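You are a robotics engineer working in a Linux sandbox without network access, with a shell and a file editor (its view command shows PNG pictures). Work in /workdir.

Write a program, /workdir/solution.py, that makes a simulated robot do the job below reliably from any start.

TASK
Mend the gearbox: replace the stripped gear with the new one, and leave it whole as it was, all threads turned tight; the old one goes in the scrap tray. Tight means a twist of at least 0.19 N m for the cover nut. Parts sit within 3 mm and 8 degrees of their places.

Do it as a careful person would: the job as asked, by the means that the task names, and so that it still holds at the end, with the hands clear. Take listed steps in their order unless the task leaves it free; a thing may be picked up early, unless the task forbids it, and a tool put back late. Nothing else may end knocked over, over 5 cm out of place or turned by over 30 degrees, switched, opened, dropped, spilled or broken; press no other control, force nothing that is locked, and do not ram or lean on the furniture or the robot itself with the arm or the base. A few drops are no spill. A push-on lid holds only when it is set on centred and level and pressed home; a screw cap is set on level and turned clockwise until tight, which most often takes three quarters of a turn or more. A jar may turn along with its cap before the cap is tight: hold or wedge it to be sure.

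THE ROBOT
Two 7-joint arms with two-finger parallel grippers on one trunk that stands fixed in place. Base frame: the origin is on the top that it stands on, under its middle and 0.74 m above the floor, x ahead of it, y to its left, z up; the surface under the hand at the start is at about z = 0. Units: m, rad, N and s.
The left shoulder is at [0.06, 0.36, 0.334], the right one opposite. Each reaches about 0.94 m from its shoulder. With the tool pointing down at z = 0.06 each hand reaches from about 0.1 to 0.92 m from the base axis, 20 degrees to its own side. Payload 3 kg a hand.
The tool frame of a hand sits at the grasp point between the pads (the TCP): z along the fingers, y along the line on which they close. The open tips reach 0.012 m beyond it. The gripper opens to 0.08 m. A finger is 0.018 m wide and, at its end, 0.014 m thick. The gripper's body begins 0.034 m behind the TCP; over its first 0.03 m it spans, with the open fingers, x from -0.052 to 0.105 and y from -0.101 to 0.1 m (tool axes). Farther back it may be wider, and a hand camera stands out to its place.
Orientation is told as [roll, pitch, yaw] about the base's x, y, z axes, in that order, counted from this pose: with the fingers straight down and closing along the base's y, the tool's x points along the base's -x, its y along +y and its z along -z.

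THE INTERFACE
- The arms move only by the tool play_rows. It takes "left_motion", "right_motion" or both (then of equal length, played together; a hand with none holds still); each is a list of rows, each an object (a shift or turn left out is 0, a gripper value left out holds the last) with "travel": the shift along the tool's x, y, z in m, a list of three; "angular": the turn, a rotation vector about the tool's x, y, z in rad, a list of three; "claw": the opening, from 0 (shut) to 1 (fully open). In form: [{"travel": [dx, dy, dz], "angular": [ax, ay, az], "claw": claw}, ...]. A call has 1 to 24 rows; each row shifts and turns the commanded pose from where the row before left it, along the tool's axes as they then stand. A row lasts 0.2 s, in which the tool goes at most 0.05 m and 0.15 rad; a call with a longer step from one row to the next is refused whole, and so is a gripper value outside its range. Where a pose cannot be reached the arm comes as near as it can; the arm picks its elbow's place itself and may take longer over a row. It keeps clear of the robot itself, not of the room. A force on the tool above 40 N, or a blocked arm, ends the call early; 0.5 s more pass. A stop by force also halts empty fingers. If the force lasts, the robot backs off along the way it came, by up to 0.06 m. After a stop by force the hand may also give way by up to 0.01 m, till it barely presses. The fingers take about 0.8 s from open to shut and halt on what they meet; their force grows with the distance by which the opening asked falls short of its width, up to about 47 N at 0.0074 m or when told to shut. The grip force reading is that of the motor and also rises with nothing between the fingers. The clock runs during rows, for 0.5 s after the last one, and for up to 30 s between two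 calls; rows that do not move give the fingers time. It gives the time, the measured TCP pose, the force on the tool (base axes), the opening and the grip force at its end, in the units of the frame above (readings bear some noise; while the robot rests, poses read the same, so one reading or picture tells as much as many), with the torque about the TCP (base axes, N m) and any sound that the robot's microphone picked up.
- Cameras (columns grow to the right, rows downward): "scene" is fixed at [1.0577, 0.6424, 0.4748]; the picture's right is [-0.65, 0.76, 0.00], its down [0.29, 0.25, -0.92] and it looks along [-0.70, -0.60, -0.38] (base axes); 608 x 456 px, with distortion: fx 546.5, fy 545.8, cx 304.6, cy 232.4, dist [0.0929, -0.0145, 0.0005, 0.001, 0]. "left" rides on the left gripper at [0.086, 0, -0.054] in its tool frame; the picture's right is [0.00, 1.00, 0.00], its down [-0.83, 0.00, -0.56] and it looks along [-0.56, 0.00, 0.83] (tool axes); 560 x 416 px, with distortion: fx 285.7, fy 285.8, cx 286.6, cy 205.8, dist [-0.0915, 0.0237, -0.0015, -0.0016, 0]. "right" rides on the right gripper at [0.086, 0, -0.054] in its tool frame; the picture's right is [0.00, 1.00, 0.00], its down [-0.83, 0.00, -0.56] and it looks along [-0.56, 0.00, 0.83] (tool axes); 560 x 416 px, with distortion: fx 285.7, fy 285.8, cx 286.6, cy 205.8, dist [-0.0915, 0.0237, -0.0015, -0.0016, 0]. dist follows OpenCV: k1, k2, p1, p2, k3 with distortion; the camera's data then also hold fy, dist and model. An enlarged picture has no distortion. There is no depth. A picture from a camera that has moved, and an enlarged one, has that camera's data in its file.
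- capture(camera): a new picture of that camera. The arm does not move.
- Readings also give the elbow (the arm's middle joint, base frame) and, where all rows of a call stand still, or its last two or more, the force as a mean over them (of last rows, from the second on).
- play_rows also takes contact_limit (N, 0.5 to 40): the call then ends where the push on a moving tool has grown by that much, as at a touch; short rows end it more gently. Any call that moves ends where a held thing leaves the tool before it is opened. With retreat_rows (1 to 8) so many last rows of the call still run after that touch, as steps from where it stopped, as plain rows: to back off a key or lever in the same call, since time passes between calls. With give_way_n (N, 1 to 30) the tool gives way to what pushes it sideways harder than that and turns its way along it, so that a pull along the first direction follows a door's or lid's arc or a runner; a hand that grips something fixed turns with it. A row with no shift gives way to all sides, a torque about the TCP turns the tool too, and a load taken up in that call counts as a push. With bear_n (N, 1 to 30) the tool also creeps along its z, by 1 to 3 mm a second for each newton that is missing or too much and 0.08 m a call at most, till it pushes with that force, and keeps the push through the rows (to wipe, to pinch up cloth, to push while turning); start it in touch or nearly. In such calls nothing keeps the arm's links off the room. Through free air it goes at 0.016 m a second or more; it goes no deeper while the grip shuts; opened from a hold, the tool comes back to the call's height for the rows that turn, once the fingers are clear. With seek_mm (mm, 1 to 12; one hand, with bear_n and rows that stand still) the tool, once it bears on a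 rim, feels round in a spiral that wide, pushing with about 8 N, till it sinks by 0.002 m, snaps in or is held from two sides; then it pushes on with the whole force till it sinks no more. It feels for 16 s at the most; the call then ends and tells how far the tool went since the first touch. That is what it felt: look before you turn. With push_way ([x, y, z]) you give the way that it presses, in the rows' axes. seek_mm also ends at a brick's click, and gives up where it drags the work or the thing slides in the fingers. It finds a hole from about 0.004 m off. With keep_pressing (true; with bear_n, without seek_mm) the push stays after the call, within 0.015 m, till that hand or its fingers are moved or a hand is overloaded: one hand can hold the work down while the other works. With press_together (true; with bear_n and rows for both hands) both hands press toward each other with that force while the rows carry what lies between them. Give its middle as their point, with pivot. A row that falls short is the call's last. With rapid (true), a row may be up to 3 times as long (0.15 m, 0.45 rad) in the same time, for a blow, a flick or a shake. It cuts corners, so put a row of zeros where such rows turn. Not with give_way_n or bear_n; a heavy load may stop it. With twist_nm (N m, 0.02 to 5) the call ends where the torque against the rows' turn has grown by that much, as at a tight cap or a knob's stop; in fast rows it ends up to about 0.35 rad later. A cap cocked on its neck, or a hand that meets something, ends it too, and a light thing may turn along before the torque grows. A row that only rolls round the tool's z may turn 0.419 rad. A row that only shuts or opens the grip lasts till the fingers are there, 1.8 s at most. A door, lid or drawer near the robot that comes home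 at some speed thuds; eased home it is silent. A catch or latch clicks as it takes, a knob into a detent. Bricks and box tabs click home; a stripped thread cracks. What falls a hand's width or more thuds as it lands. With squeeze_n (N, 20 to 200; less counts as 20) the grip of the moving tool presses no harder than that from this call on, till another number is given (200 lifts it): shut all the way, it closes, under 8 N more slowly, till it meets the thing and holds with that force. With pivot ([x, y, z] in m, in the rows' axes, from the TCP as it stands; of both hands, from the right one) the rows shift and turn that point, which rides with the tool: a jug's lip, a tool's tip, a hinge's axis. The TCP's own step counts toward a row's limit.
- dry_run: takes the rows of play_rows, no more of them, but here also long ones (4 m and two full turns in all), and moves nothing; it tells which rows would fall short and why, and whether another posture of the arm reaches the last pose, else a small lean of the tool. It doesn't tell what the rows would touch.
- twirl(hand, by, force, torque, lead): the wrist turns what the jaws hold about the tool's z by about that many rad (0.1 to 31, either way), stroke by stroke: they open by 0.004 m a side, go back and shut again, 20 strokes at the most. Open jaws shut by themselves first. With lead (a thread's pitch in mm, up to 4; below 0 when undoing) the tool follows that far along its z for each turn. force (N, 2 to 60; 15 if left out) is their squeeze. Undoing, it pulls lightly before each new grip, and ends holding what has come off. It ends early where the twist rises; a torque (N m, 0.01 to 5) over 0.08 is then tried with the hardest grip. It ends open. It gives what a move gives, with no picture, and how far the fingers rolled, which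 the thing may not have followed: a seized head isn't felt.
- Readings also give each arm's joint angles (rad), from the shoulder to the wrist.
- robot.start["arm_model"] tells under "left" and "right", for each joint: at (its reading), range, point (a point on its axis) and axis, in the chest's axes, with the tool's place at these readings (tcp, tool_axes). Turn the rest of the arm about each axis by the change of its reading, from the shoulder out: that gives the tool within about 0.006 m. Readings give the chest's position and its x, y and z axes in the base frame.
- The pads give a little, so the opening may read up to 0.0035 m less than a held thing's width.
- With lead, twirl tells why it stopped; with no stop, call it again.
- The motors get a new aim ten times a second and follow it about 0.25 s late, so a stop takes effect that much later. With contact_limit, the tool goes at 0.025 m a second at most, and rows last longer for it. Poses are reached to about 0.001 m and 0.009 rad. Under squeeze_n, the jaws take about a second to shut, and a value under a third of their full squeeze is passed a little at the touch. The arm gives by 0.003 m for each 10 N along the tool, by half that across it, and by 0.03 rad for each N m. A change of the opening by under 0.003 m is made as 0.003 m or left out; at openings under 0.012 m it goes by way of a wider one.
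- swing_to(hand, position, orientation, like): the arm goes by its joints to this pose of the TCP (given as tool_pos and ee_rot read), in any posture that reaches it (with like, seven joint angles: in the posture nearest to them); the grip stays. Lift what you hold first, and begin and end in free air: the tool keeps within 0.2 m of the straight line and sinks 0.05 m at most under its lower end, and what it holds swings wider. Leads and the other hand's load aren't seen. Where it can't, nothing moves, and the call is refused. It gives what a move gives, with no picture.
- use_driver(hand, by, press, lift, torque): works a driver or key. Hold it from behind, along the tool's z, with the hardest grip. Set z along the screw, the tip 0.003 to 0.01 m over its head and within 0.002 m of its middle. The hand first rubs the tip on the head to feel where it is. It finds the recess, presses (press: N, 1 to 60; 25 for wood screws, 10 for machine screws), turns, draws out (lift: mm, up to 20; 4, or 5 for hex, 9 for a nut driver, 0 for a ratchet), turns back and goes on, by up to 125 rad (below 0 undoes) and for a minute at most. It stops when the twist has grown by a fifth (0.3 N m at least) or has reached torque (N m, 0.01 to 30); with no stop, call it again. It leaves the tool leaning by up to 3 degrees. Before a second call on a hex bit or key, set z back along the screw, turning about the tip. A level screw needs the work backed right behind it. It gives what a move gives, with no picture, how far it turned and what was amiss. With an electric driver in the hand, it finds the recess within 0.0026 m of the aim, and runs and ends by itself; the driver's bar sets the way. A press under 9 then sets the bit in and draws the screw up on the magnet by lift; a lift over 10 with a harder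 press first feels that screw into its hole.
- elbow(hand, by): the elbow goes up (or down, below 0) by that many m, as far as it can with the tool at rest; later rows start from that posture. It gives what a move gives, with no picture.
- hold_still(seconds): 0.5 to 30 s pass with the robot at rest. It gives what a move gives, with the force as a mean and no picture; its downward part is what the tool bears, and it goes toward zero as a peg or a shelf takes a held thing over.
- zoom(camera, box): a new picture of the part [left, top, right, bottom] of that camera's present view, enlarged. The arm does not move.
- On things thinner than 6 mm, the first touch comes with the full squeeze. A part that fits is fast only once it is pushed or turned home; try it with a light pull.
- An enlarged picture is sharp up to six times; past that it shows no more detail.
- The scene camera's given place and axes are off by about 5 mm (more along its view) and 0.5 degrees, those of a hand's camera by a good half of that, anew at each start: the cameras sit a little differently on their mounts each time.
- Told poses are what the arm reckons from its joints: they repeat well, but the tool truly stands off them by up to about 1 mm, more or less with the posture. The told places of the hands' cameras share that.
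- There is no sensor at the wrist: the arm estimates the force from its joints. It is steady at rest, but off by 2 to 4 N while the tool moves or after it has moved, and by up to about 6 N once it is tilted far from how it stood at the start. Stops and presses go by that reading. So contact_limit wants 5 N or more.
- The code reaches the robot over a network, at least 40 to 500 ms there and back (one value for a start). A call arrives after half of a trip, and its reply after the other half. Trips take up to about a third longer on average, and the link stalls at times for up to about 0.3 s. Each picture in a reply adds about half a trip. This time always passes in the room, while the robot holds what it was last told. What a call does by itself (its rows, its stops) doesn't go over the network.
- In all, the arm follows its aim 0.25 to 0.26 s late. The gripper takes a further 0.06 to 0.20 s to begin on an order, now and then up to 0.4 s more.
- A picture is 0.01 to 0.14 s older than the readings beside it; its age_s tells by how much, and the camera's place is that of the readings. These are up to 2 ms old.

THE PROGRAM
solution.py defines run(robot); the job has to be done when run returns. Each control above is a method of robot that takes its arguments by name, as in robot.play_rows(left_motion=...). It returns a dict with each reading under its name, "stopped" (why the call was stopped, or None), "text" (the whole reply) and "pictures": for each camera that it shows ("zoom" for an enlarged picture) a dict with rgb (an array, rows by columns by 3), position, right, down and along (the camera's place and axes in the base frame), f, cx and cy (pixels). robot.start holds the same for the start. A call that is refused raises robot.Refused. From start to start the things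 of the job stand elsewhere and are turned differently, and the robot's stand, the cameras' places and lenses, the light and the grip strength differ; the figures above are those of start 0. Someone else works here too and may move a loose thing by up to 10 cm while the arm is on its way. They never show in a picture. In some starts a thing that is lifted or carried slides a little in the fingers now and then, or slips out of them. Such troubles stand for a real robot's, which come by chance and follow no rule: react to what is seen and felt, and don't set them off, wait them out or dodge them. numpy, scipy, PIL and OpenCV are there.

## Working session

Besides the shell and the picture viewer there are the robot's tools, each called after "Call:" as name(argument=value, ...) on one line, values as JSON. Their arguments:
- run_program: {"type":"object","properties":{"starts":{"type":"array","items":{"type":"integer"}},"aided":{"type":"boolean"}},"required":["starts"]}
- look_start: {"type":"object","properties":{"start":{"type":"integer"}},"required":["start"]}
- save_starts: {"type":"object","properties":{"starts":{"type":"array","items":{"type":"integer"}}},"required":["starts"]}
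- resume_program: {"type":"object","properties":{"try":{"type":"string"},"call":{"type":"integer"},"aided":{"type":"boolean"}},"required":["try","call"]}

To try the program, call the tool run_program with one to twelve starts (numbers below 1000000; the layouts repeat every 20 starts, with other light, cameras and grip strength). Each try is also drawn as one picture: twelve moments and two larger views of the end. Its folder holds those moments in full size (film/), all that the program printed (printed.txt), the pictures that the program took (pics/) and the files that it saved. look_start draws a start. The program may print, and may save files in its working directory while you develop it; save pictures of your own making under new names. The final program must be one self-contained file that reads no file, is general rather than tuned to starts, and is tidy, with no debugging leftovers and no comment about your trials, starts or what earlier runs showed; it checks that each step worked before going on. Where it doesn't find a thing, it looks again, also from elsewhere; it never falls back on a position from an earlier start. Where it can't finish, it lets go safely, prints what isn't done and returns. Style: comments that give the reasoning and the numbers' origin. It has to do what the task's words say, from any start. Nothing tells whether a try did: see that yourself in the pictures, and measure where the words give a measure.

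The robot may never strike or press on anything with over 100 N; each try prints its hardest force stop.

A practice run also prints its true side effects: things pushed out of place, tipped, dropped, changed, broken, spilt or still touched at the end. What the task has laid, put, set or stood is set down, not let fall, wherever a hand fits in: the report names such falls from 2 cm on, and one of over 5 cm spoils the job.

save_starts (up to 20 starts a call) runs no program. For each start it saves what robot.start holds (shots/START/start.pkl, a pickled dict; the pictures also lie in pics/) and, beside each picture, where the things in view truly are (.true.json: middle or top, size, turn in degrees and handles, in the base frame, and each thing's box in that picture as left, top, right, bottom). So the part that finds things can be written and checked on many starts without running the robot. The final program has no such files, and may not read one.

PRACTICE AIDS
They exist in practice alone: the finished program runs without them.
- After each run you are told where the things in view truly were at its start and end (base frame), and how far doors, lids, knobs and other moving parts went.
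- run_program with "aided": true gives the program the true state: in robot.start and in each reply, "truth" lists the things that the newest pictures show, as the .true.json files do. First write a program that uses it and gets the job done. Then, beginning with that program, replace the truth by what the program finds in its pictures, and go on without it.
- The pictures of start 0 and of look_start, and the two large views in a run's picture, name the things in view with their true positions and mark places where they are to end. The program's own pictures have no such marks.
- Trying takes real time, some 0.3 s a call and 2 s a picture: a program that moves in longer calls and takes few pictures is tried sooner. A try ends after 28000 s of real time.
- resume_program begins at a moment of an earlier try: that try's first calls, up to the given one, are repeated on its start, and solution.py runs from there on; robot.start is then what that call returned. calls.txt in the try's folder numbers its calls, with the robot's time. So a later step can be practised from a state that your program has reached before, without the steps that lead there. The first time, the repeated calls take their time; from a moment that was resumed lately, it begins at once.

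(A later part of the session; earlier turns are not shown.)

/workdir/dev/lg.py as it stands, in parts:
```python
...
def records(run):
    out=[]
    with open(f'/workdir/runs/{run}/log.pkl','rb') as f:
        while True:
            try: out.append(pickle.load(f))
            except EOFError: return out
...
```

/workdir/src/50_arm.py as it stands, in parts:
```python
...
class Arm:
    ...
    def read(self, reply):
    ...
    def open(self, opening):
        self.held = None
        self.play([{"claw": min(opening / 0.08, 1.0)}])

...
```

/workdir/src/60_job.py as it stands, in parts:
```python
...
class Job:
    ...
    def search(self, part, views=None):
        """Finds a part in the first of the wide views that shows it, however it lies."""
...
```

Call:
run_program(starts=[2,5,9,14,15,16,17,18,19], aided=true)

```text
start 2: the program ran to its end; ended at 925 s after 404 calls; force stops 0; side effects: none; picture: runs/019_start2/film.png
truly, at the start (base frame, m): new gear middle [0.798, 0.091, 0.028], turned 84.0 degrees; output gear middle [0.563, 0.113, 0.083], turned -180.0 degrees; gearbox cover middle [0.59, 0.113, 0.106], turned 180.0 degrees; cover nut middle [0.664, 0.113, 0.114], turned -180.0 degrees; cover nut middle [0.516, 0.113, 0.114], turned -180.0 degrees; stripped gear middle [0.599, 0.111, 0.078], turned -180.0 degrees; scrap tray top [0.16, 0.125, 0.015], turned -180.0 degrees; gearbox leaflet middle [0.518, -0.264, 0.133], turned -175.0 degrees; gearbox frame middle [0.59, 0.113, 0.062], turned 180.0 degrees; gearbox kit board middle [0.45, 0.03, 0.011], turned -180.0 degrees
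truly, at the end (base frame, m): new gear middle [0.599, 0.113, 0.078], turned 30.0 degrees; output gear middle [0.563, 0.113, 0.083], turned 168.0 degrees; gearbox cover middle [0.59, 0.113, 0.105], turned 180.0 degrees; cover nut middle [0.664, 0.113, 0.114], turned 108.0 degrees; cover nut middle [0.516, 0.113, 0.114], turned 55.0 degrees; stripped gear middle [0.165, 0.117, 0.032], turned -74.0 degrees; scrap tray top [0.16, 0.125, 0.015], turned 180.0 degrees; gearbox frame middle [0.59, 0.113, 0.062], turned 180.0 degrees; gearbox kit board middle [0.45, 0.03, 0.011], turned 180.0 degrees; gearbox leaflet middle [0.518, -0.264, 0.133], turned -175.0 degrees; duster middle [0.939, 0.106, 0.017], its own corners [[0.972, 0.078, 0.001], [0.849, 0.043, 0.004], [0.849, 0.072, 0.001], [0.983, 0.211, 0.002]], 33% lying open
Done: find the things.
Done: take the first nut off.
Done: take the second nut off.
Done: take the cover off.
Done: take the output gear out.
  [injected slip of the stripped gear at [0.165 0.116 0.073]]
The stripped gear has slipped out of the fingers.
Done: put the stripped gear in the tray.
Done: fit the new gear.
Done: fit the output gear.
Done: fit the cover.
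Done: screw the first nut tight.
  [injected slip of the second nut at [0.673 0.022 0.165]]
The second nut has slipped out of the fingers.
Done: screw the second nut tight.
calls 402 cpu 80

start 5: the program ran to its end; ended at 902 s after 428 calls; force stops 0; side effects: none; picture: runs/019_start5/film.png
truly, at the start (base frame, m): new gear middle [0.715, 0.209, 0.023], turned -100.0 degrees; output gear middle [0.563, 0.113, 0.083], turned 180.0 degrees; gearbox cover middle [0.59, 0.113, 0.106], turned 180.0 degrees; cover nut middle [0.664, 0.113, 0.114], turned -180.0 degrees; cover nut middle [0.516, 0.113, 0.114], turned -180.0 degrees; stripped gear middle [0.599, 0.111, 0.078], turned 180.0 degrees; scrap tray top [0.16, 0.125, 0.015], turned 180.0 degrees; gearbox frame middle [0.59, 0.113, 0.062], turned 180.0 degrees; gearbox leaflet middle [0.466, -0.296, 0.133], turned -175.0 degrees; gearbox kit board middle [0.45, 0.03, 0.011], turned 180.0 degrees
truly, at the end (base frame, m): new gear middle [0.599, 0.113, 0.078], turned 45.0 degrees; output gear middle [0.563, 0.113, 0.083], turned 53.0 degrees; gearbox cover middle [0.59, 0.113, 0.105], turned 180.0 degrees; cover nut middle [0.664, 0.113, 0.114], turned -111.0 degrees; cover nut middle [0.516, 0.113, 0.114], turned 57.0 degrees; stripped gear middle [0.164, 0.124, 0.032], turned -30.0 degrees; scrap tray top [0.16, 0.125, 0.015], turned -180.0 degrees; gearbox frame middle [0.59, 0.113, 0.062], turned 180.0 degrees; gearbox kit board middle [0.45, 0.03, 0.011], turned -180.0 degrees; gearbox leaflet middle [0.466, -0.296, 0.133], turned -175.0 degrees; duster middle [0.939, 0.106, 0.017], its own corners [[0.972, 0.078, 0.001], [0.849, 0.043, 0.004], [0.849, 0.072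, 0.001], [0.983, 0.211, 0.002]], 33% lying open
Done: find the things.
  [injected slip of the first nut at [ 0.591 -0.008  0.03 ]]
Done: take the first nut off.
Done: take the second nut off.
  [injected slip of the cover at [ 0.723 -0.02   0.041]]
Done: take the cover off.
Done: take the output gear out.
Done: put the stripped gear in the tray.
  [injected slip of the new gear at [0.6   0.113 0.164]]
The new gear has slipped out of the fingers.
Done: fit the new gear.
Done: fit the output gear.
Done: fit the cover.
Done: screw the first nut tight.
Done: screw the second nut tight.
calls 425 cpu 97

start 9: the program ran to its end; ended at 929 s after 401 calls; force stops 0; side effects: none; picture: runs/019_start9/film.png
truly, at the start (base frame, m): new gear middle [0.737, 0.183, 0.028], turned 180.0 degrees; output gear middle [0.563, 0.113, 0.083], turned -180.0 degrees; gearbox cover middle [0.59, 0.113, 0.106], turned 180.0 degrees; cover nut middle [0.664, 0.113, 0.114], turned -180.0 degrees; cover nut middle [0.516, 0.113, 0.114], turned -180.0 degrees; stripped gear middle [0.599, 0.111, 0.078], turned -180.0 degrees; scrap tray top [0.16, 0.125, 0.015], turned -180.0 degrees; gearbox leaflet middle [0.458, -0.291, 0.133], turned 174.0 degrees; gearbox frame middle [0.59, 0.113, 0.062], turned 180.0 degrees; gearbox kit board middle [0.45, 0.03, 0.011], turned -180.0 degrees
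truly, at the end (base frame, m): new gear middle [0.6, 0.113, 0.078], turned 137.0 degrees; output gear middle [0.563, 0.113, 0.083], turned -81.0 degrees; gearbox cover middle [0.59, 0.113, 0.106], turned 180.0 degrees; cover nut middle [0.512, -0.005, 0.023], turned -47.0 degrees; cover nut middle [0.589, -0.008, 0.023], turned 59.0 degrees; stripped gear middle [0.159, 0.12, 0.032], turned 76.0 degrees; scrap tray top [0.16, 0.125, 0.015], turned -180.0 degrees; gearbox frame middle [0.59, 0.113, 0.062], turned 180.0 degrees; gearbox kit board middle [0.45, 0.03, 0.011], turned -180.0 degrees; gearbox leaflet middle [0.458, -0.291, 0.133], turned 174.0 degrees; duster middle [0.939, 0.106, 0.017], its own corners [[0.972, 0.078, 0.001], [0.849, 0.043, 0.004], [0.849, 0.072, 0.001], [0.983, 0.211, 0.002]], 33% lying open
Done: find the things.
Done: take the first nut off.
  [injected slip of the second nut at [0.669 0.043 0.165]]
The second nut has slipped out of the fingers.
Done: take the second nut off.
Done: take the cover off.
  [injected slip of the output gear at [0.41  0.112 0.039]]
Done: take the output gear out.
  [injected slip of the stripped gear at [0.6   0.114 0.124]]
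The stripped gear has slipped out of the fingers.
Done: put the stripped gear in the tray.
Done: fit the new gear.
Done: fit the output gear.
Stopped, because the cover won't go to its place. Not done: fit the cover; screw the first nut tight; screw the second nut tight.
calls 398 cpu 166

start 14: the program ran to its end; ended at 945 s after 430 calls; force stops 0; side effects: none; picture: runs/019_start14/film.png
truly, at the start (base frame, m): new gear middle [0.442, 0.168, 0.028], turned 31.0 degrees; output gear middle [0.563, 0.113, 0.083], turned -180.0 degrees; gearbox cover middle [0.59, 0.113, 0.106], turned 180.0 degrees; cover nut middle [0.664, 0.113, 0.114], turned -180.0 degrees; cover nut middle [0.516, 0.113, 0.114], turned -180.0 degrees; stripped gear middle [0.599, 0.111, 0.078], turned -180.0 degrees; gearbox leaflet middle [0.492, -0.284, 0.133], turned -172.0 degrees; gearbox frame middle [0.59, 0.113, 0.062], turned 180.0 degrees; gearbox kit board middle [0.45, 0.03, 0.011], turned -180.0 degrees
truly, at the end (base frame, m): new gear middle [0.6, 0.114, 0.078], turned 60.0 degrees; output gear middle [0.563, 0.114, 0.083], turned -148.0 degrees; gearbox cover middle [0.591, 0.114, 0.105], turned 180.0 degrees; cover nut middle [0.664, 0.114, 0.114], turned 77.0 degrees; cover nut middle [0.516, 0.113, 0.114], turned 64.0 degrees; stripped gear middle [0.164, 0.116, 0.032], turned 147.0 degrees; scrap tray top [0.16, 0.125, 0.015], turned -180.0 degrees; gearbox frame middle [0.59, 0.113, 0.062], turned -180.0 degrees; gearbox kit board middle [0.45, 0.03, 0.011], turned -180.0 degrees; gearbox leaflet middle [0.492, -0.284, 0.133], turned -172.0 degrees; duster middle [0.939, 0.106, 0.017], its own corners [[0.972, 0.078, 0.001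], [0.849, 0.043, 0.004], [0.849, 0.072, 0.001], [0.983, 0.211, 0.002]], 33% lying open
Done: find the things.
  [injected slip of the first nut at [ 0.59  -0.008  0.075]]
The first nut has slipped out of the fingers.
Done: take the first nut off.
  [injected slip of the second nut at [0.666 0.098 0.165]]
The second nut has slipped out of the fingers.
Done: take the second nut off.
Done: take the cover off.
Done: take the output gear out.
Done: put the stripped gear in the tray.
Done: fit the new gear.
Done: fit the output gear.
Done: fit the cover.
Done: screw the first nut tight.
Done: screw the second nut tight.
calls 428 cpu 156

start 15: the program ran to its end; ended at 788 s after 397 calls; force stops 0; side effects: none; picture: runs/019_start15/film.png
truly, at the start (base frame, m): new gear middle [0.797, 0.181, 0.028], turned -103.0 degrees; output gear middle [0.563, 0.113, 0.083], turned -180.0 degrees; gearbox cover middle [0.59, 0.113, 0.106], turned 180.0 degrees; cover nut middle [0.664, 0.113, 0.114], turned -180.0 degrees; cover nut middle [0.516, 0.113, 0.114], turned -180.0 degrees; stripped gear middle [0.599, 0.111, 0.078], turned -180.0 degrees; scrap tray top [0.16, 0.125, 0.015], turned -180.0 degrees; gearbox leaflet middle [0.533, -0.262, 0.133], turned 174.0 degrees; gearbox frame middle [0.59, 0.113, 0.062], turned 180.0 degrees; gearbox kit board middle [0.45, 0.03, 0.011], turned -180.0 degrees
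truly, at the end (base frame, m): new gear middle [0.599, 0.114, 0.078], turned -166.0 degrees; output gear middle [0.563, 0.114, 0.083], turned 145.0 degrees; gearbox cover middle [0.59, 0.114, 0.105], turned 179.0 degrees; cover nut middle [0.664, 0.113, 0.114], turned 157.0 degrees; cover nut middle [0.516, 0.115, 0.114], turned 43.0 degrees; stripped gear middle [0.165, 0.114, 0.032], turned 119.0 degrees; scrap tray top [0.16, 0.125, 0.015], turned -180.0 degrees; gearbox frame middle [0.59, 0.114, 0.062], turned 179.0 degrees; gearbox kit board middle [0.45, 0.03, 0.011], turned -180.0 degrees; gearbox leaflet middle [0.533, -0.262, 0.133], turned 174.0 degrees; duster middle [0.939, 0.106, 0.017], its own corners [[0.972, 0.078, 0.001], [0.849, 0.043, 0.004], [0.849, 0.072, 0.001], [0.983, 0.211, 0.002]], 33% lying open
Done: find the things.
Done: take the first nut off.
Done: take the second nut off.
Done: take the cover off.
Done: take the output gear out.
Done: put the stripped gear in the tray.
  [injected slip of the new gear at [0.599 0.112 0.114]]
The new gear has slipped out of the fingers.
Done: fit the new gear.
  [injected slip of the output gear at [0.563 0.112 0.134]]
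The output gear has slipped out of the fingers.
Done: fit the output gear.
Done: fit the cover.
  [injected slip of the first nut at [0.516 0.112 0.126]]
Done: screw the first nut tight.
Done: screw the second nut tight.
calls 394 cpu 70

start 16: the program ran to its end; ended at 946 s after 425 calls; force stops 0; side effects: none; picture: runs/019_start16/film.png
truly, at the start (base frame, m): new gear middle [0.792, 0.205, 0.024], turned -114.0 degrees; output gear middle [0.563, 0.113, 0.083], turned -180.0 degrees; gearbox cover middle [0.59, 0.113, 0.106], turned -180.0 degrees; cover nut middle [0.664, 0.113, 0.114], turned -180.0 degrees; cover nut middle [0.516, 0.113, 0.114], turned -180.0 degrees; stripped gear middle [0.599, 0.111, 0.078], turned -180.0 degrees; gearbox leaflet middle [0.452, -0.25, 0.133], turned 178.0 degrees; gearbox frame middle [0.59, 0.113, 0.062], turned -180.0 degrees; gearbox kit board middle [0.45, 0.03, 0.011], turned -180.0 degrees
truly, at the end (base frame, m): new gear middle [0.6, 0.113, 0.078], turned -105.0 degrees; output gear middle [0.563, 0.113, 0.083], turned 81.0 degrees; gearbox cover middle [0.589, 0.113, 0.105], turned 180.0 degrees; cover nut middle [0.664, 0.113, 0.114], turned -172.0 degrees; cover nut middle [0.516, 0.113, 0.114], turned 65.0 degrees; stripped gear middle [0.16, 0.118, 0.032], turned 106.0 degrees; scrap tray top [0.16, 0.125, 0.015], turned -180.0 degrees; gearbox frame middle [0.59, 0.113, 0.062], turned 180.0 degrees; gearbox kit board middle [0.45, 0.03, 0.011], turned -180.0 degrees; gearbox leaflet middle [0.452, -0.25, 0.133], turned 178.0 degrees; duster middle [0.939, 0.107, 0.017], its own corners [[0.971, 0.078, 0.001], [0.849, 0.043, 0.004], [0.849, 0.072, 0.001],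 [0.983, 0.212, 0.002]], 33% lying open
Done: find the things.
  [injected slip of the first nut at [ 0.59  -0.008  0.032]]
Done: take the first nut off.
  [injected slip of the second nut at [ 0.507 -0.008  0.03 ]]
Done: take the second nut off.
  [injected slip of the cover at [0.637 0.063 0.164]]
The cover has slipped out of the fingers.
Done: take the cover off.
Done: take the output gear out.
Done: put the stripped gear in the tray.
Done: fit the new gear.
Done: fit the output gear.
Done: fit the cover.
The first nut has slipped out of the fingers.
Done: screw the first nut tight.
Done: screw the second nut tight.
calls 422 cpu 86

start 17: the program ran to its end; ended at 668 s after 284 calls; force stops 0; side effects: none; picture: runs/019_start17/film.png
truly, at the start (base frame, m): new gear middle [0.62, 0.209, 0.023], turned -7.0 degrees; output gear middle [0.563, 0.113, 0.083], turned 180.0 degrees; gearbox cover middle [0.59, 0.113, 0.106], turned 180.0 degrees; cover nut middle [0.664, 0.113, 0.114], turned -180.0 degrees; cover nut middle [0.516, 0.113, 0.114], turned -180.0 degrees; stripped gear middle [0.599, 0.111, 0.078], turned 180.0 degrees; scrap tray top [0.16, 0.125, 0.015], turned 180.0 degrees; gearbox leaflet middle [0.56, -0.292, 0.133], turned -174.0 degrees; gearbox frame middle [0.59, 0.113, 0.062], turned 180.0 degrees; gearbox kit board middle [0.45, 0.03, 0.011], turned 180.0 degrees
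truly, at the end (base frame, m): new gear middle [0.6, 0.113, 0.078], turned 30.0 degrees; output gear middle [0.564, 0.113, 0.083], turned 99.0 degrees; gearbox cover middle [0.724, -0.017, 0.021], turned -120.0 degrees; cover nut middle [0.506, -0.008, 0.023], turned 26.0 degrees; cover nut middle [0.59, -0.009, 0.023], turned 63.0 degrees; stripped gear middle [0.166, 0.117, 0.032], turned 107.0 degrees; scrap tray top [0.16, 0.125, 0.015], turned 180.0 degrees; gearbox frame middle [0.59, 0.113, 0.062], turned -180.0 degrees; duster middle [0.939, 0.106, 0.017], its own corners [[0.972, 0.078, 0.001], [0.849, 0.043, 0.004], [0.849, 0.072, 0.001], [0.983, 0.211, 0.002]], 33% lying open; gearbox kit board middle [0.45, 0.03, 0.011], turned 180.0 degrees; gearbox leaflet middle [0.56, -0.292, 0.133], turned -174.0 degrees
Done: find the things.
  [injected slip of the first nut at [0.56  0.04  0.165]]
The first nut has slipped out of the fingers.
Done: take the first nut off.
Done: take the second nut off.
  [injected slip of the cover at [0.586 0.113 0.138]]
The cover has slipped out of the fingers.
Done: take the cover off.
  [injected slip of the output gear at [0.41  0.112 0.165]]
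The output gear has slipped out of the fingers.
Done: take the output gear out.
Done: put the stripped gear in the tray.
Done: fit the new gear.
Done: fit the output gear.
Stopped, because the arm can't get to a place. Not done: fit the cover; screw the first nut tight; screw the second nut tight.
calls 281 cpu 125

start 18: the program ran to its end; ended at 873 s after 415 calls; force stops 0; side effects: none; picture: runs/019_start18/film.png
truly, at the start (base frame, m): new gear middle [0.763, 0.1, 0.028], turned 117.0 degrees; output gear middle [0.563, 0.113, 0.083], turned -180.0 degrees; gearbox cover middle [0.59, 0.113, 0.106], turned 180.0 degrees; cover nut middle [0.664, 0.113, 0.114], turned -180.0 degrees; cover nut middle [0.516, 0.113, 0.114], turned -180.0 degrees; stripped gear middle [0.599, 0.111, 0.078], turned -180.0 degrees; gearbox leaflet middle [0.381, -0.248, 0.133], turned 178.0 degrees; gearbox frame middle [0.59, 0.113, 0.062], turned 180.0 degrees; gearbox kit board middle [0.45, 0.03, 0.011], turned -180.0 degrees
truly, at the end (base frame, m): new gear middle [0.6, 0.113, 0.078], turned 120.0 degrees; output gear middle [0.564, 0.113, 0.083], turned 147.0 degrees; gearbox cover middle [0.59, 0.113, 0.105], turned 180.0 degrees; cover nut middle [0.664, 0.113, 0.114], turned -121.0 degrees; cover nut middle [0.516, 0.113, 0.114], turned -111.0 degrees; stripped gear middle [0.164, 0.116, 0.032], turned 151.0 degrees; scrap tray top [0.16, 0.125, 0.015], turned -180.0 degrees; gearbox frame middle [0.59, 0.113, 0.062], turned 180.0 degrees; gearbox kit board middle [0.45, 0.03, 0.011], turned -180.0 degrees; gearbox leaflet middle [0.381, -0.248, 0.133], turned 178.0 degrees; duster middle [0.939, 0.106, 0.017], its own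 corners [[0.972, 0.078, 0.001], [0.849, 0.043, 0.004], [0.849, 0.072, 0.001], [0.983, 0.211, 0.002]], 33% lying open
Done: find the things.
Done: take the first nut off.
  [injected slip of the second nut at [ 0.506 -0.008  0.075]]
The second nut has slipped out of the fingers.
Done: take the second nut off.
  [injected slip of the cover at [ 0.698 -0.045  0.044]]
The cover has slipped out of the fingers.
Done: take the cover off.
Done: take the output gear out.
Done: put the stripped gear in the tray.
Done: fit the new gear.
Done: fit the output gear.
Done: fit the cover.
Done: screw the first nut tight.
Done: screw the second nut tight.
calls 413 cpu 116

start 19: the program ran to its end; ended at 636 s after 306 calls; force stops 0; side effects: none; picture: runs/019_start19/film.png
truly, at the start (base frame, m): new gear middle [0.746, 0.087, 0.028], turned 64.0 degrees; output gear middle [0.563, 0.113, 0.083], turned -180.0 degrees; gearbox cover middle [0.59, 0.113, 0.106], turned 180.0 degrees; cover nut middle [0.664, 0.113, 0.114], turned -180.0 degrees; cover nut middle [0.516, 0.113, 0.114], turned -180.0 degrees; stripped gear middle [0.599, 0.111, 0.078], turned -180.0 degrees; scrap tray top [0.16, 0.125, 0.015], turned -180.0 degrees; gearbox leaflet middle [0.51, -0.27, 0.133], turned 179.0 degrees; gearbox frame middle [0.59, 0.113, 0.062], turned 180.0 degrees
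truly, at the end (base frame, m): new gear middle [0.6, 0.113, 0.078], turned 62.0 degrees; output gear middle [0.564, 0.113, 0.083], turned 157.0 degrees; gearbox cover middle [0.591, 0.113, 0.106], turned -180.0 degrees; cover nut middle [0.507, -0.008, 0.023], turned 30.0 degrees; cover nut middle [0.59, -0.009, 0.023], turned 62.0 degrees; stripped gear middle [0.164, 0.119, 0.032], turned 107.0 degrees; scrap tray top [0.16, 0.125, 0.015], turned 180.0 degrees; gearbox frame middle [0.59, 0.113, 0.062], turned -180.0 degrees; gearbox kit board middle [0.45, 0.03, 0.011], turned 180.0 degrees; gearbox leaflet middle [0.51, -0.27, 0.133], turned 179.0 degrees; duster middle [0.939, 0.106, 0.017], its own corners [[0.972, 0.078, 0.001], [0.849, 0.043, 0.004], [0.849, 0.072, 0.001], [0.983, 0.211, 0.002]], 33% lying open
Done: find the things.
Done: take the first nut off.
Done: take the second nut off.
Done: take the cover off.
Done: take the output gear out.
Done: put the stripped gear in the tray.
  [injected slip of the new gear at [0.6   0.113 0.133]]
The new gear has slipped out of the fingers.
Done: fit the new gear.
  [injected slip of the output gear at [0.58  0.096 0.165]]
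The output gear has slipped out of the fingers.
  [injected slip of the output gear at [0.314 0.112 0.068]]
The output gear has slipped out of the fingers.
Done: fit the output gear.
The cover has slipped out of the fingers.
Done: fit the cover.
Stopped, because the arm can't get to a place. Not done: screw the first nut tight; screw the second nut tight.
calls 303 cpu 101
```

```bash
cd /workdir; cat > dev/tl.sh <<'E'
#!/bin/bash
# tl.sh run from to : compact log excerpt
awk -v a=$2 -v b=${3:-9999} '/^[0-9]/{n=$1} n>=a&&n<=b' /workdir/runs/$1/log.txt | grep -v "\] zoom" | sed 's/\[[a-z_>]*>\([a-z_]*>[a-z_]*\)\]/[\1]/; s/ | in tool.*//; s/(left hand)//; s/| t [0-9]* //; s/the force on the tool changed by as much.*/touch/' | cut -c1-${W:-170}
E
chmod +x dev/tl.sh; dev/tl.sh 019_start17 270; echo; dev/tl.sh 019_start19 294; echo; dev/tl.sh 019_start9 296 335
```

```text
270 [fit_in>let_go] rows 1 p 562.4 113.1 93.4 r 0.002 0.003 3.102 F -1 0 1 Tz -0.02 w 0.0362 q7 -1.983 
271 [fit_in>let_go] rows 5 p 561.9 113.2 138.1 r 0.002 0.003 3.102 F -0 -0 0 Tz -0.15 w 0.0362 q7 -2.011 
272 [is_seated>inspect] rows 16 p 590.4 113.2 164.7 r 0.000 -0.002 -1.567 F -2 -1 0 Tz -0.16 w 0.0602 q7 -0.55 
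      refine<see_frame frame 0.62 at [589.78 113.05  11.  ] head 0.4 lean 0.0
      refine<see output gear 0.84 at [563.1  113.19  70.49] head -18.6 lean 0.2
      grasp cover lean 1 at [724. -16.  21.]: [722. -19.  32.] tilt 0 cam 0.00 q7 -1.56 w 21.9
275 [take>approach] rows 12 p 697.3 6.4 165.0 r -0.002 0.002 -1.990 F -2 -0 0 Tz -0.02 w 0.0383 q7 -0.958 left hand out of reach, approached as far as the arm can: row 5 
276 [take>approach] rows 5 p 698.6 6.1 163.3 r 0.002 0.004 -1.988 F -2 -1 1 Tz -0.07 w 0.0383 q7 -0.956 left hand out of reach, approached as far as the arm can: row 1 (r
277 [take>approach] rows 5 p 698.7 6.1 161.6 r 0.000 0.004 -1.988 F -0 -0 1 Tz -0.03 w 0.0383 q7 -0.956 left hand out of reach, approached as far as the arm can: row 1 (r
278 [withdraw] rows 1 p 699.0 6.2 161.6 r 0.000 0.004 -1.988 F -1 -0 0 Tz 0.04 w 0.0483 q7 -0.956 
279 [withdraw] rows 6 p 699.3 7.7 183.9 r 0.002 -0.002 -1.988 F -1 -1 1 Tz 0.04 w 0.0483 q7 -0.965 left hand out of reach, approached as far as the arm can: row 1 (row 1:
280 [withdraw] rows 5 p 700.1 8.8 195.8 r 0.002 -0.002 -1.979 F -1 -0 1 Tz -0.2 w 0.0483 q7 -0.962 left hand out of reach, approached as far as the arm can: row 1 (row 1:
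281 [withdraw] rows 5 p 700.0 9.8 204.7 r 0.002 -0.004 -1.979 F -2 -1 -0 Tz -0.17 w 0.0483 q7 -0.963 left hand out of reach, approached as far as the arm can: row 1 (row 

294 [fit_in>let_go] rows 5 p 586.2 112.6 160.3 r -0.002 -0.014 0.003 F -2 -0 -2 Tz 0.13 w 0.0378 q7 0.976 
295 [is_seated>inspect] rows 16 p 590.0 112.2 165.1 r 0.000 -0.003 -1.569 F -1 -0 -2 Tz 0.09 w 0.0598 q7 -0.497 
      refine<see_frame frame 0.60 at [590.21 112.02  11.  ] head 0.1 lean 0.0
      refine<see cover 0.59 at [590.29 112.71  96.45] head 0.2 lean 0.2
      find<see cover 0.60 at [590.3  112.56  96.43] head 0.2 lean 0.5
      grasp first nut lean 1 at [590.  -8.  23.]: [590.  -8.  30.] tilt 0 cam 0.00 q7 1.67 w 24.6
298 [take>approach] rows 24 p 590.4 -4.1 165.1 r 0.005 0.003 0.992 F -1 -0 -1 Tz 0.07 w 0.0409 q7 2.075 left hand out of reach, approached as far as the arm can: row 19 (
299 [take>approach] rows 1 p 590.5 -4.1 165.2 r 0.004 0.003 0.990 F -1 -0 -1 Tz 0.04 w 0.0409 q7 2.073 
300 [take>approach] rows 5 p 591.2 -2.2 156.7 r 0.007 0.012 0.989 F -1 -1 -1 Tz 0.11 w 0.0409 q7 2.07 left hand out of reach, approached as far as the arm can: row 1 (row
301 [take>approach] rows 5 p 590.8 -0.1 148.0 r 0.000 0.014 0.991 F -2 -1 -1 Tz 0.11 w 0.0409 q7 2.079 left hand out of reach, approached as far as the arm can: row 1 (ro
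302 [withdraw] rows 1 p 591.0 -0.3 148.4 r 0.000 0.016 0.991 F -2 -1 -1 Tz 0.25 w 0.0508 q7 2.079 
303 [withdraw] rows 6 p 591.2 -0.0 280.1 r 0.000 0.016 0.991 F -2 -2 -2 Tz 0.14 w 0.0508 q7 1.995 

296 [fit_in>over_seat] rows 7 p 585.7 195.0 164.5 r 0.030 -0.012 -3.136 F -1 0 -2 Tz -0.26 w 0.0219 q7 -3.225 
      refine<see_frame frame 0.70 at [591.21 113.83  11.  ] head 0.0 lean 0.0
298 [over_seat>see_held] capture {'camera': 'left'}
      refine<see_held cover 0.66 at [589.71 194.15 144.68] head 0.6 lean 2.3
299 [fit_in>over_seat] rows 7 p 587.3 114.0 137.3 r -0.003 0.002 3.139 F -0 2 -2 Tz -0.17 w 0.0219 q7 -3.105 
300 [bring>fit_in] rows 14 conta=6 p 586.9 114.4 130.6 r -0.003 0.002 3.141 F -1 1 -0 Tz -0.16 w 0.0219 q7 -3.114 stopped in row 5 : touch
301 [bring>fit_in] rows 3 p 586.5 114.2 130.0 r -0.010 -0.005 3.142 F -2 -0 -2 Tz -0.19 w 0.0219 q7 -3.108 
302 [bring>fit_in] rows 3 conta=12 p 587.3 113.4 138.2 r -0.003 0.000 3.140 F 0 0 -1 Tz -0.19 w 0.0219 q7 -3.105 
303 [fit_in>over_seat] rows 7 p 587.5 193.8 165.5 r -0.007 0.002 3.138 F 1 0 0 Tz -0.13 w 0.0219 q7 -3.203 
      refine<see_frame frame 0.64 at [591.18 113.49  11.  ] head -0.0 lean 0.0
305 [over_seat>see_held] capture {'camera': 'left'}
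      refine<see_held cover 0.65 at [591.76 193.51 145.74] head 0.1 lean 0.5
306 [fit_in>over_seat] rows 7 p 586.7 113.9 138.1 r -0.017 0.000 3.131 F -0 -0 -1 Tz -0.05 w 0.0219 q7 -3.11 
307 [bring>fit_in] rows 15 conta=6 p 586.8 113.1 130.8 r -0.017 0.000 3.131 F 0 -1 -1 Tz -0.08 w 0.0219 q7 -3.121 stopped in row 6 : touch
308 [bring>fit_in] rows 3 p 586.7 113.0 130.9 r -0.017 0.000 3.131 F 0 -1 -1 Tz -0.08 w 0.0219 q7 -3.119 
309 [bring>fit_in] rows 3 conta=12 p 587.0 113.9 137.3 r -0.017 0.000 3.131 F 0 1 -3 Tz -0.09 w 0.0219 q7 -3.114 
310 [fit_in>over_seat] rows 7 p 586.5 193.8 164.9 r -0.016 0.003 3.140 F 2 -0 -0 Tz -0.03 w 0.0219 q7 -3.204 
      refine<see_frame frame 0.57 at [590.91 113.53  11.  ] head -0.1 lean 0.0
312 [over_seat>see_held] capture {'camera': 'left'}
      refine<see_held cover 0.65 at [590.83 193.92 145.41] head 0.1 lean 0.7
313 [fit_in>over_seat] rows 7 p 586.8 114.1 136.9 r -0.004 0.000 3.140 F -1 1 -2 Tz -0.13 w 0.0219 q7 -3.126 
314 [bring>fit_in] rows 14 conta=6 p 586.4 113.4 119.0 r -0.004 0.000 3.140 F 0 0 -0 Tz -0.07 w 0.0219 q7 -3.147 stopped in row 11 : touch
315 [bring>fit_in] rows 3 p 586.4 113.5 119.0 r -0.004 0.000 3.140 F 0 0 -0 Tz -0.07 w 0.0219 q7 -3.147 
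316 [bring>fit_in] rows 6 conta=12 p 587.1 113.6 137.3 r -0.004 0.000 3.140 F 2 0 -2 Tz -0.04 w 0.0219 q7 -3.128 
317 [fit_in>over_seat] rows 7 p 587.4 193.7 164.8 r -0.007 -0.003 3.133 F -1 0 -2 Tz 0.11 w 0.0219 q7 -3.227 
      refine<see_frame frame 0.68 at [590.84 113.59  11.  ] head -0.1 lean 0.0
319 [over_seat>see_held] capture {'camera': 'left'}
      refine<see_held cover 0.67 at [591.59 193.5  145.16] head -0.2 lean 0.2
320 [fit_in>over_seat] rows 7 p 586.8 113.4 137.2 r -0.008 0.000 3.135 F 1 2 -0 Tz -0.01 w 0.0219 q7 -3.135 
321 [bring>fit_in] rows 14 conta=6 p 586.6 114.1 119.3 r -0.008 0.000 3.135 F -2 0 0 Tz -0.01 w 0.0219 q7 -3.157 stopped in row 12 : touch
322 [bring>fit_in] rows 3 p 586.6 114.0 119.2 r -0.008 0.000 3.135 F -2 0 0 Tz -0.01 w 0.0219 q7 -3.156 
323 [bring>fit_in] rows 6 conta=12 p 587.3 112.9 137.4 r -0.016 -0.007 3.134 F -0 1 -3 Tz 0.0 w 0.0219 q7 -3.129 
324 [fit_in>over_seat] rows 7 p 587.7 193.2 165.4 r -0.016 -0.007 3.134 F -1 -0 -1 Tz -0.31 w 0.0219 q7 -3.227 
      refine<see_frame frame 0.63 at [591.34 113.74  11.  ] head -0.1 lean 0.0
326 [over_seat>see_held] capture {'camera': 'left'}
      refine<see_held cover 0.66 at [591.81 193.19 145.74] head -0.1 lean 0.5
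327 [fit_in>over_seat] rows 7 p 586.8 113.8 137.2 r -0.007 -0.002 3.137 F 1 1 -1 Tz -0.13 w 0.0219 q7 -3.142 
328 [bring>fit_in] rows 14 conta=6 p 587.3 113.5 130.7 r -0.007 -0.002 3.137 F -0 1 2 Tz -0.15 w 0.0219 q7 -3.149 stopped in row 5 : touch
329 [bring>fit_in] rows 3 p 587.3 113.5 131.2 r -0.007 0.000 3.135 F 2 2 0 Tz -0.19 w 0.0219 q7 -3.149 
330 [bring>fit_in] rows 3 conta=12 p 587.2 113.6 137.2 r -0.012 -0.007 3.136 F -1 2 -1 Tz -0.14 w 0.0219 q7 -3.138 
331 [fit_in>over_seat] rows 7 p 587.6 193.5 164.7 r -0.018 0.000 3.126 F -1 -0 -2 Tz -0.24 w 0.0219 q7 -3.239 
      refine<see_frame frame 0.52 at [591.07 113.72  11.  ] head 0.0 lean 0.0
333 [over_seat>see_held] capture {'camera': 'left'}
      refine<see_held cover 0.67 at [591.84 193.58 144.92] head -0.6 lean 0.6
334 [fit_in>over_seat] rows 7 p 587.1 113.4 138.0 r -0.005 -0.002 3.131 F -1 -0 -1 Tz -0.2 w 0.0219 q7 -3.152 
335 [bring>fit_in] rows 15 conta=6 p 586.9 113.8 130.8 r -0.009 -0.002 3.135 F 0 2 0 Tz -0.17 w 0.0219 q7 -3.156 stopped in row 6 : touch
```

```bash
cd /workdir && python3 - <<'E'
exec(open('/workdir/dev/off.py').read())
for run,ns in (('019_start17',(272,275,276,279)),('019_start19',(295,298,300))):
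    L=records(run)
    for n in ns:
        r=L[n][2]; print(run,n,r['left_joint angles'],r['left_elbow'],'\n   ',[l for l in r['text'].split('\n') if 'reach' in l][:1] and [l for l in r['text'].split('\n') if 'reach' in l][0][:420])
print([(j['range']) for j in L[0][2]['arm_model']['left']['joints']] if 'joints' in L[0][2]['arm_model']['left'] else L[0][2]['arm_model']['left'])
E
W=150 dev/tl.sh 019_start9 280 296;  W=150 dev/tl.sh 019_start9 336 | grep -v "over_seat\] rows\|capture\|rows 3 \|rows 6 conta" | tail -32
```

```text
019_start17 272 [2.471, -0.808, -1.925, 2.021, -0.923, 1.016, -0.55] [0.303, 0.4542, 0.5321] 
    []
019_start17 275 [2.857, -1.45, -1.62, 1.319, -1.442, 1.557, -0.958] [0.385, 0.3689, 0.368] 
    left hand out of reach, approached as far as the arm can: row 5 (row 5: joint 1 at its end (1 is at the shoulder); short by 0.004 m and 0.017 rad)
019_start17 276 [2.859, -1.475, -1.597, 1.316, -1.475, 1.571, -0.956] [0.3848, 0.3689, 0.362] 
    left hand out of reach, approached as far as the arm can: row 1 (row 1: joint 1 at its end (1 is at the shoulder); short by 0.029 m and 0.035 rad)
019_start17 279 [2.857, -1.424, -1.607, 1.309, -1.419, 1.571, -0.965] [0.384, 0.3689, 0.377] 
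    left hand out of reach, approached as far as the arm can: row 1 (row 1: joint 1 at its end (1 is at the shoulder); short by 0.007 m and 0.0 rad)
019_start19 295 [2.424, -0.927, -1.84, 2.009, -1.037, 1.105, -0.497] [0.3132, 0.475, 0.5061] 
    []
019_start19 298 [2.859, -0.822, -2.096, 1.791, -0.82, 1.042, 2.075] [0.3289, 0.364, 0.519] 
    left hand out of reach, approached as far as the arm can: row 19 (row 19: joint 1, 7 at its end (1 is at the shoulder); short by 0.004 m and 0.07 rad)
019_start19 300 [2.859, -0.838, -2.105, 1.791, -0.826, 1.03, 2.07] [0.332, 0.365, 0.5141] 
    left hand out of reach, approached as far as the arm can: row 1 (row 1: joint 1, 7 at its end (1 is at the shoulder); short by 0.021 m and 0.017 rad)
{'at': [0.08378, -0.41277, 0.0178, 2.411, 0.00803, 1.14424, 0.09617], 'range': [[-2.86234, 2.86234], [-1.72788, 1.72788], [-2.86234, 2.86234], [0.10472, 3.03687], [-2.86234, 2.86234], [-0.57596, 3.12414], [-3.64774, 2.07694]], 'point': [[0.06, 0.36, 0.0], [0.06, 0.36, 0.0], [-0.0663, 0.3706, 0.2895], [0.0088, 0.3628, 0.3226], [0.3906, 0.3251, 0.2385], [0.3906, 0.3251, 0.2385], [0.4781, 0.3166, 0.1315]], 'axis': [[0.0, 0.0, -1.0], [0.0836, 0.9965, 0.0], [0.3998, -0.0336, -0.916], [0.0998, 0.995, 0.0071], [-0.9058, 0.0879, 0.4144], [0.0966, 0.9953, -0.0001], [0.0007, 0.0, 1.0]], 'slides': [False, False, False, False, False, False, False], 'tcp': [0.4781, 0.3166, 0.0315], 'tool_axes': [[-1.0, 0.0006, 0.0007], [0.0006, 1.0, 0.0], [-0.0007, 0.0, -1.0]]}
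280 [is_seated>inspect] rows 16 p 591.1 113.6 165.0 r -0.002 0.002 -1.565 F -2 2 0 Tz -0.09 w 0.0602 q7 -1.641 
      refine<see_frame frame 0.46 at [590.15 113.4   11.  ] head 0.2 lean 0.0
      refine<see output gear 0.84 at [563.7  113.63  71.37] head 147.9 lean 0.1
      grasp cover lean 1 at [724. -16.  21.]: [722. -20.  32.] tilt 0 cam 0.00 q7 -1.56 w 21.9
283 [take>approach] rows 12 p 722.3 -19.8 77.5 r 0.002 -0.002 -2.087 F -1 1 1 Tz -0.01 w 0.0382 q7 -1.888 
      refine<see cover 0.62 at [724.11 -17.    11.55] head 60.5 lean 0.7
      grasp cover lean 1 at [724. -17.  21.]: [722. -20.  32.] tilt 0 cam 0.00 q7 -1.56 w 21.9
285 [take>approach] rows 3 p 721.8 -20.5 76.6 r 0.002 0.000 -2.087 F 0 2 -1 Tz -0.01 w 0.0382 q7 -1.888 
286 [take>grip] rows 13 conta=12 p 722.1 -20.6 31.3 r 0.002 -0.002 -2.087 F -1 1 3 Tz -0.13 w 0.0382 q7 -1.887 
287 [take>grip] rows 1 squee=40 p 722.1 -20.7 31.5 r 0.002 -0.002 -2.087 F -0 1 3 Tz -0.14 w 0.0219 q7 -1.887 
288 [bring>take] rows 9 conta=12 p 721.7 -20.6 61.3 r 0.002 -0.002 -2.087 F -1 2 -1 Tz -0.14 w 0.0219 q7 -1.89 
289 [fit_in>over_seat] rows 14 p 586.4 32.8 164.8 r 0.007 0.004 3.142 F -0 0 -1 Tz -0.26 w 0.0219 q7 -2.948 
      refine<see_frame frame 0.71 at [590.21 114.42  11.  ] head 0.2 lean 0.0
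291 [over_seat>see_held] capture {'camera': 'left'}
      refine<see_held cover 0.62 at [590.76  33.02 145.08] head -0.1 lean 1.4
292 [fit_in>over_seat] rows 7 p 586.3 114.3 137.7 r 0.028 -0.003 -3.136 F 0 0 0 Tz 0.03 w 0.0219 q7 -3.124 
293 [bring>fit_in] rows 14 conta=6 p 585.9 114.5 117.3 r 0.030 -0.001 -3.136 F -1 2 1 Tz -0.04 w 0.0219 q7 -3.154 stopped in row 13 : touch
294 [bring>fit_in] rows 3 p 585.9 114.5 117.3 r 0.028 -0.001 -3.136 F -1 1 -0 Tz -0.07 w 0.0219 q7 -3.154 
295 [bring>fit_in] rows 7 conta=12 p 585.9 114.8 137.2 r 0.028 -0.003 -3.136 F -0 -1 -1 Tz -0.13 w 0.0219 q7 -3.128 
296 [fit_in>over_seat] rows 7 p 585.7 195.0 164.5 r 0.030 -0.012 -3.136 F -1 0 -2 Tz -0.26 w 0.0219 q7 -3.225 
      refine<see_frame frame 0.66 at [590.93 113.62  11.  ] head 0.0 lean 0.0
      refine<see_held cover 0.70 at [589.62 192.15 144.77] head -0.1 lean 0.3
359 [bring>fit_in] rows 14 conta=6 p 586.6 113.6 119.4 r -0.004 0.007 -3.140 F 1 -0 -0 Tz -0.04 w 0.0219 q7 -3.173 stopped in row 11 : touch
      refine<see_frame frame 0.64 at [590.94 113.37  11.  ] head -0.0 lean 0.0
      refine<see_held cover 0.67 at [591.58 193.41 145.64] head 0.0 lean 0.2
366 [bring>fit_in] rows 14 conta=6 p 586.5 113.8 117.1 r -0.005 0.005 3.138 F 0 2 2 Tz -0.1 w 0.0219 q7 -3.183 stopped in row 13 : touch
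368 [fit_in>let_go] rows 1 p 586.6 113.7 117.0 r -0.010 0.000 3.138 F -1 2 1 Tz 0.0 w 0.0378 q7 -3.176 
369 [fit_in>let_go] rows 5 p 586.8 113.5 161.7 r -0.010 -0.002 3.138 F 1 1 1 Tz -0.14 w 0.0378 q7 -3.128 
370 [is_seated>inspect] rows 16 p 591.0 112.4 164.8 r 0.002 0.002 -1.573 F 0 1 0 Tz -0.01 w 0.0599 q7 -1.705 
      refine<see_frame frame 0.56 at [590.55 113.35  11.  ] head 0.2 lean 0.0
      refine<see cover 0.62 at [591.22 114.36  97.47] head -0.1 lean 0.3
      grasp cover lean 0 at [591. 114. 107.]: [587. 114. 117.] tilt 0 cam 0.00 q7 0.43 w 21.9
373 [take>approach] rows 14 p 587.6 114.6 162.3 r 0.002 -0.005 0.002 F -1 2 1 Tz -0.02 w 0.0378 q7 -0.229 
      refine<see cover 0.68 at [590.82 114.37  97.41] head -0.1 lean 0.3
      grasp cover lean 0 at [591. 114. 107.]: [587. 114. 117.] tilt 0 cam 0.00 q7 0.43 w 21.9
376 [take>grip] rows 13 conta=12 p 586.5 114.0 117.8 r -0.005 0.002 0.000 F 0 0 0 Tz -0.19 w 0.0378 q7 -0.257 
377 [take>grip] rows 1 squee=40 p 586.5 114.0 117.8 r -0.005 0.002 0.000 F 0 0 0 Tz -0.21 w 0.0219 q7 -0.258 
378 [bring>take] rows 7 conta=12 p 586.7 114.5 137.8 r -0.005 0.002 0.000 F 1 -0 -3 Tz -0.26 w 0.0219 q7 -0.244 
      refine<see_frame frame 0.55 at [590.7  113.04  11.  ] head 0.0 lean 0.0
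      refine<see_held cover 0.55 at [590.02 192.66 144.96] head -0.4 lean 0.2
383 [bring>fit_in] rows 15 conta=6 p 586.9 112.9 131.6 r 0.000 0.003 0.012 F -1 0 -2 Tz -0.05 w 0.0219 q7 -0.234 stopped in row 6 : touch
      refine<see_frame frame 0.63 at [590.19 114.17  11.  ] head 0.1 lean 0.0
      refine<see_held cover 0.53 at [589.77  33.   144.37] head 0.3 lean 0.7
390 [bring>fit_in] rows 14 conta=6 p 586.3 113.9 117.9 r -0.002 -0.009 0.004 F 0 1 2 Tz -0.18 w 0.0219 q7 -0.253 stopped in row 13 : touch
392 [fit_in>let_go] rows 1 p 586.3 113.8 117.9 r -0.002 -0.009 0.004 F 0 1 2 Tz -0.18 w 0.0378 q7 -0.253 
393 [fit_in>let_go] rows 5 p 585.6 114.1 162.6 r -0.002 -0.009 0.004 F -1 2 -2 Tz -0.04 w 0.0378 q7 -0.225 
394 [is_seated>inspect] rows 14 p 590.3 114.2 164.9 r 0.002 0.002 -1.569 F 0 1 -1 Tz -0.1 w 0.0599 q7 -1.691 
      refine<see_frame frame 0.54 at [590.61 113.2   11.  ] head 0.1 lean 0.0
      refine<see cover 0.58 at [590.75 114.19  97.65] head 0.3 lean 0.3
      find<see cover 0.59 at [590.85 114.11  97.63] head 0.2 lean 0.6
397 [withdraw] rows 1 p 590.3 114.2 164.8 r 0.002 0.002 -1.567 F 0 1 -1 Tz -0.11 w 0.0697 q7 -1.691 
398 [withdraw] rows 6 p 590.5 114.2 280.2 r 0.002 0.002 -1.567 F 0 -1 0 Tz -0.11 w 0.0697 q7 -1.6 
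```

```bash
cd /workdir && python3 - <<'E'
exec(open('/workdir/dev/off.py').read())
for d in sorted(glob.glob('runs/01[89]*')):
    run=d[5:]; L=records(run); lines={int(l.split()[0]):l for l in open(d+'/log.txt') if l[0].isdigit()}
    Q=[(n,r[2]['left_joint angles']) for n,r in enumerate(L) if 'left_joint angles' in r[2]]
    q=np.array([x for _,x in Q]); out=[]; flip=False
    for n,x in Q:
        f=abs(x[0])>1.7
        if f!=flip: out.append('%d%s%s'%(n,'+' if f else '-',lines[n].split()[1].split('>')[-1][:-1])); flip=f
    fits=[re.search(r' p \S+ \S+ (\S+)',l)[1] for l in lines.values() if re.search(r'>fit_in\] rows \d+ conta=6|screw_on\] rows \d+ (conta|bear)',l)]
    print(run,'q1 %.1f..%.1f q3 %.1f..%.1f'%(q[:,0].min(),q[:,0].max(),q[:,2].min(),q[:,2].max()),out,' '.join(fits[:9]))
L=records('019_start17')
for n in range(205,250):
    r=L[n][2]
    if 'left_joint angles' in r and L[n][1].get('left_motion') and len(L[n][1]['left_motion'])>9: print(n,r['left_tool_pos'],r['left_joint angles'])
E
grep -n "^29[0-9]\|^30[0-5]" runs/019_start9/calls.txt | cut -c1-150 | tail -7
```

```text
018_start10 q1 -0.3..1.2 q3 -0.7..0.8 [] 103.6 94.1 93.5 93.4 129.5 115.9 127.5 128.4
018_start13 q1 -0.4..1.0 q3 -0.4..0.8 [] 103.6 94.3 93.6 115.8 127.4 127.4
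018_start4 q1 -2.4..1.0 q3 -0.2..2.8 ['240+inspect', '260-approach', '274+screw_on', '276-centre_on', '282+run_down', '284-run_down', '286+run_down', '288-run_down', '290+run_down', '292-run_down', '294+run_down', '296-run_down', '298+run_down', '300-run_down', '308+run_down', '311-run_down', '324+centre_on', '328-approach', '335+over_seat'] 103.3 93.6 97.0 96.9 117.3 127.3 130.3
018_start9 q1 -2.4..0.2 q3 -0.0..2.8 ['28+centre_on', '32-unscrew', '34+unscrew', '36-unscrew', '38+unscrew', '40-unscrew', '42+unscrew', '44-unscrew', '46+unscrew', '48-unscrew', '50+unscrew', '52-unscrew', '54+unscrew', '56-unscrew', '60+unscrew', '62-unscrew', '76+approach'] 
019_start14 q1 -0.5..1.1 q3 -0.6..1.0 [] 102.9 93.3 93.0 92.9 116.7 115.8 126.5 130.5
019_start15 q1 -1.3..0.9 q3 -0.4..1.8 [] 113.5 103.4 94.0 133.8 93.3 93.3 119.1 126.3 127.4
019_start16 q1 -1.2..1.1 q3 -0.6..1.8 [] 123.4 103.2 93.4 93.0 92.9 115.6 127.5 126.7
019_start17 q1 -0.7..2.9 q3 -2.3..1.2 ['72+confirm', '75-approach', '85+unscrew', '91-park', '193+park', '216-approach', '224+scrap'] 103.2 93.6 93.5 93.4
019_start18 q1 -0.6..1.6 q3 -1.1..1.0 [] 102.8 93.7 92.7 92.6 117.2 116.0 129.1 127.4
019_start19 q1 -1.2..2.9 q3 -2.1..1.8 ['234+park', '240-look_out', '244+confirm'] 132.7 103.2 93.8 93.5 93.5 115.7
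019_start2 q1 -1.2..1.1 q3 -0.3..2.2 [] 103.2 93.6 93.2 93.2 115.8 127.0 129.7
019_start5 q1 -2.4..1.0 q3 -0.1..2.8 ['28+centre_on', '32-unscrew', '34+unscrew', '36-unscrew', '38+unscrew', '40-unscrew', '42+unscrew', '44-unscrew', '46+unscrew', '48-unscrew', '50+unscrew', '52-unscrew', '54+unscrew', '56-unscrew', '58+unscrew', '60-unscrew', '74+approach', '118-park', '132+park', '137-park'] 102.6 93.5 93.0 115.9 127.4 128.0
019_start9 q1 -2.4..0.2 q3 -0.0..2.8 ['28+centre_on', '32-unscrew', '34+unscrew', '36-unscrew', '38+unscrew', '40-unscrew', '42+unscrew', '44-unscrew', '46+unscrew', '48-unscrew', '50+unscrew', '52-unscrew', '54+unscrew', '56-unscrew', '60+unscrew', '62-unscrew', '76+approach', '154-look_out', '157+confirm', '175-approach', '181+park', '189-approach', '209+approach', '219-look_out', '246+approach', '261-inspect', '271+over_seat', '280-inspect', '283+approach', '346-inspect', '349+approach', '370-inspect'] 102.4 94.0 93.6 93.5 117.3 130.6 130.8 119.0 119.3
205 [0.3784, 0.1242, 0.0349] [1.962, 0.764, -1.066, 2.566, 1.381, 0.661, 0.817]
208 [0.4093, 0.1126, 0.0789] [1.913, 0.585, -1.129, 2.541, 1.058, 0.602, 0.466]
210 [0.4102, 0.1116, 0.039] [1.777, 0.674, -0.96, 2.491, 1.208, 0.571, 0.368]
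211 [0.4101, 0.1121, 0.0345] [1.761, 0.681, -0.942, 2.485, 1.222, 0.565, 0.358]
216 [0.5996, 0.1137, 0.1381] [1.422, 0.773, -1.075, 1.998, 0.874, 0.932, 0.667]
218 [0.5999, 0.1134, 0.139] [1.356, 0.691, -0.988, 2.007, 0.768, 0.874, 0.075]
221 [0.6007, 0.1137, 0.0948] [1.297, 0.77, -0.908, 1.993, 0.85, 0.819, 0.028]
223 [0.6, 0.1138, 0.1505] [1.381, 0.681, -1.021, 2.012, 0.768, 0.888, 0.072]
224 [0.1691, 0.1164, 0.1189] [1.787, -0.34, -0.771, 2.99, -0.424, 0.654, 0.29]
227 [0.169, 0.1152, 0.0547] [2.005, 0.051, -0.791, 3.016, 0.188, 0.232, -0.124]
228 [0.1689, 0.1154, 0.05] [1.976, 0.086, -0.719, 3.007, 0.318, 0.22, -0.213]
233 [0.164, 0.1254, 0.1203] [1.829, -0.374, -0.82, 2.991, -0.445, 0.717, 0.309]
235 [0.59, 0.1138, 0.1643] [2.62, -0.597, -2.131, 2.051, -0.674, 0.864, -0.691]
238 [0.6197, 0.2257, 0.0813] [2.396, -0.775, -2.243, 2.122, -0.606, 0.559, -0.777]
241 [0.6198, 0.2143, 0.0381] [2.494, -0.855, -2.339, 2.079, -0.675, 0.504, -0.717]
244 [0.5988, 0.1134, 0.1651] [2.641, -0.613, -2.147, 2.016, -0.675, 0.885, 0.23]
248 [0.5999, 0.1134, 0.1032] [2.66, -0.789, -2.178, 1.988, -0.881, 0.866, 0.374]
299:299 740.5 s play_rows
300:300 740.9 s zoom
301:301 741.5 s capture
302:302 743.9 s play_rows
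303:303 745.8 s play_rows
304:304 747.5 s play_rows
305:305 748.9 s play_rows
```

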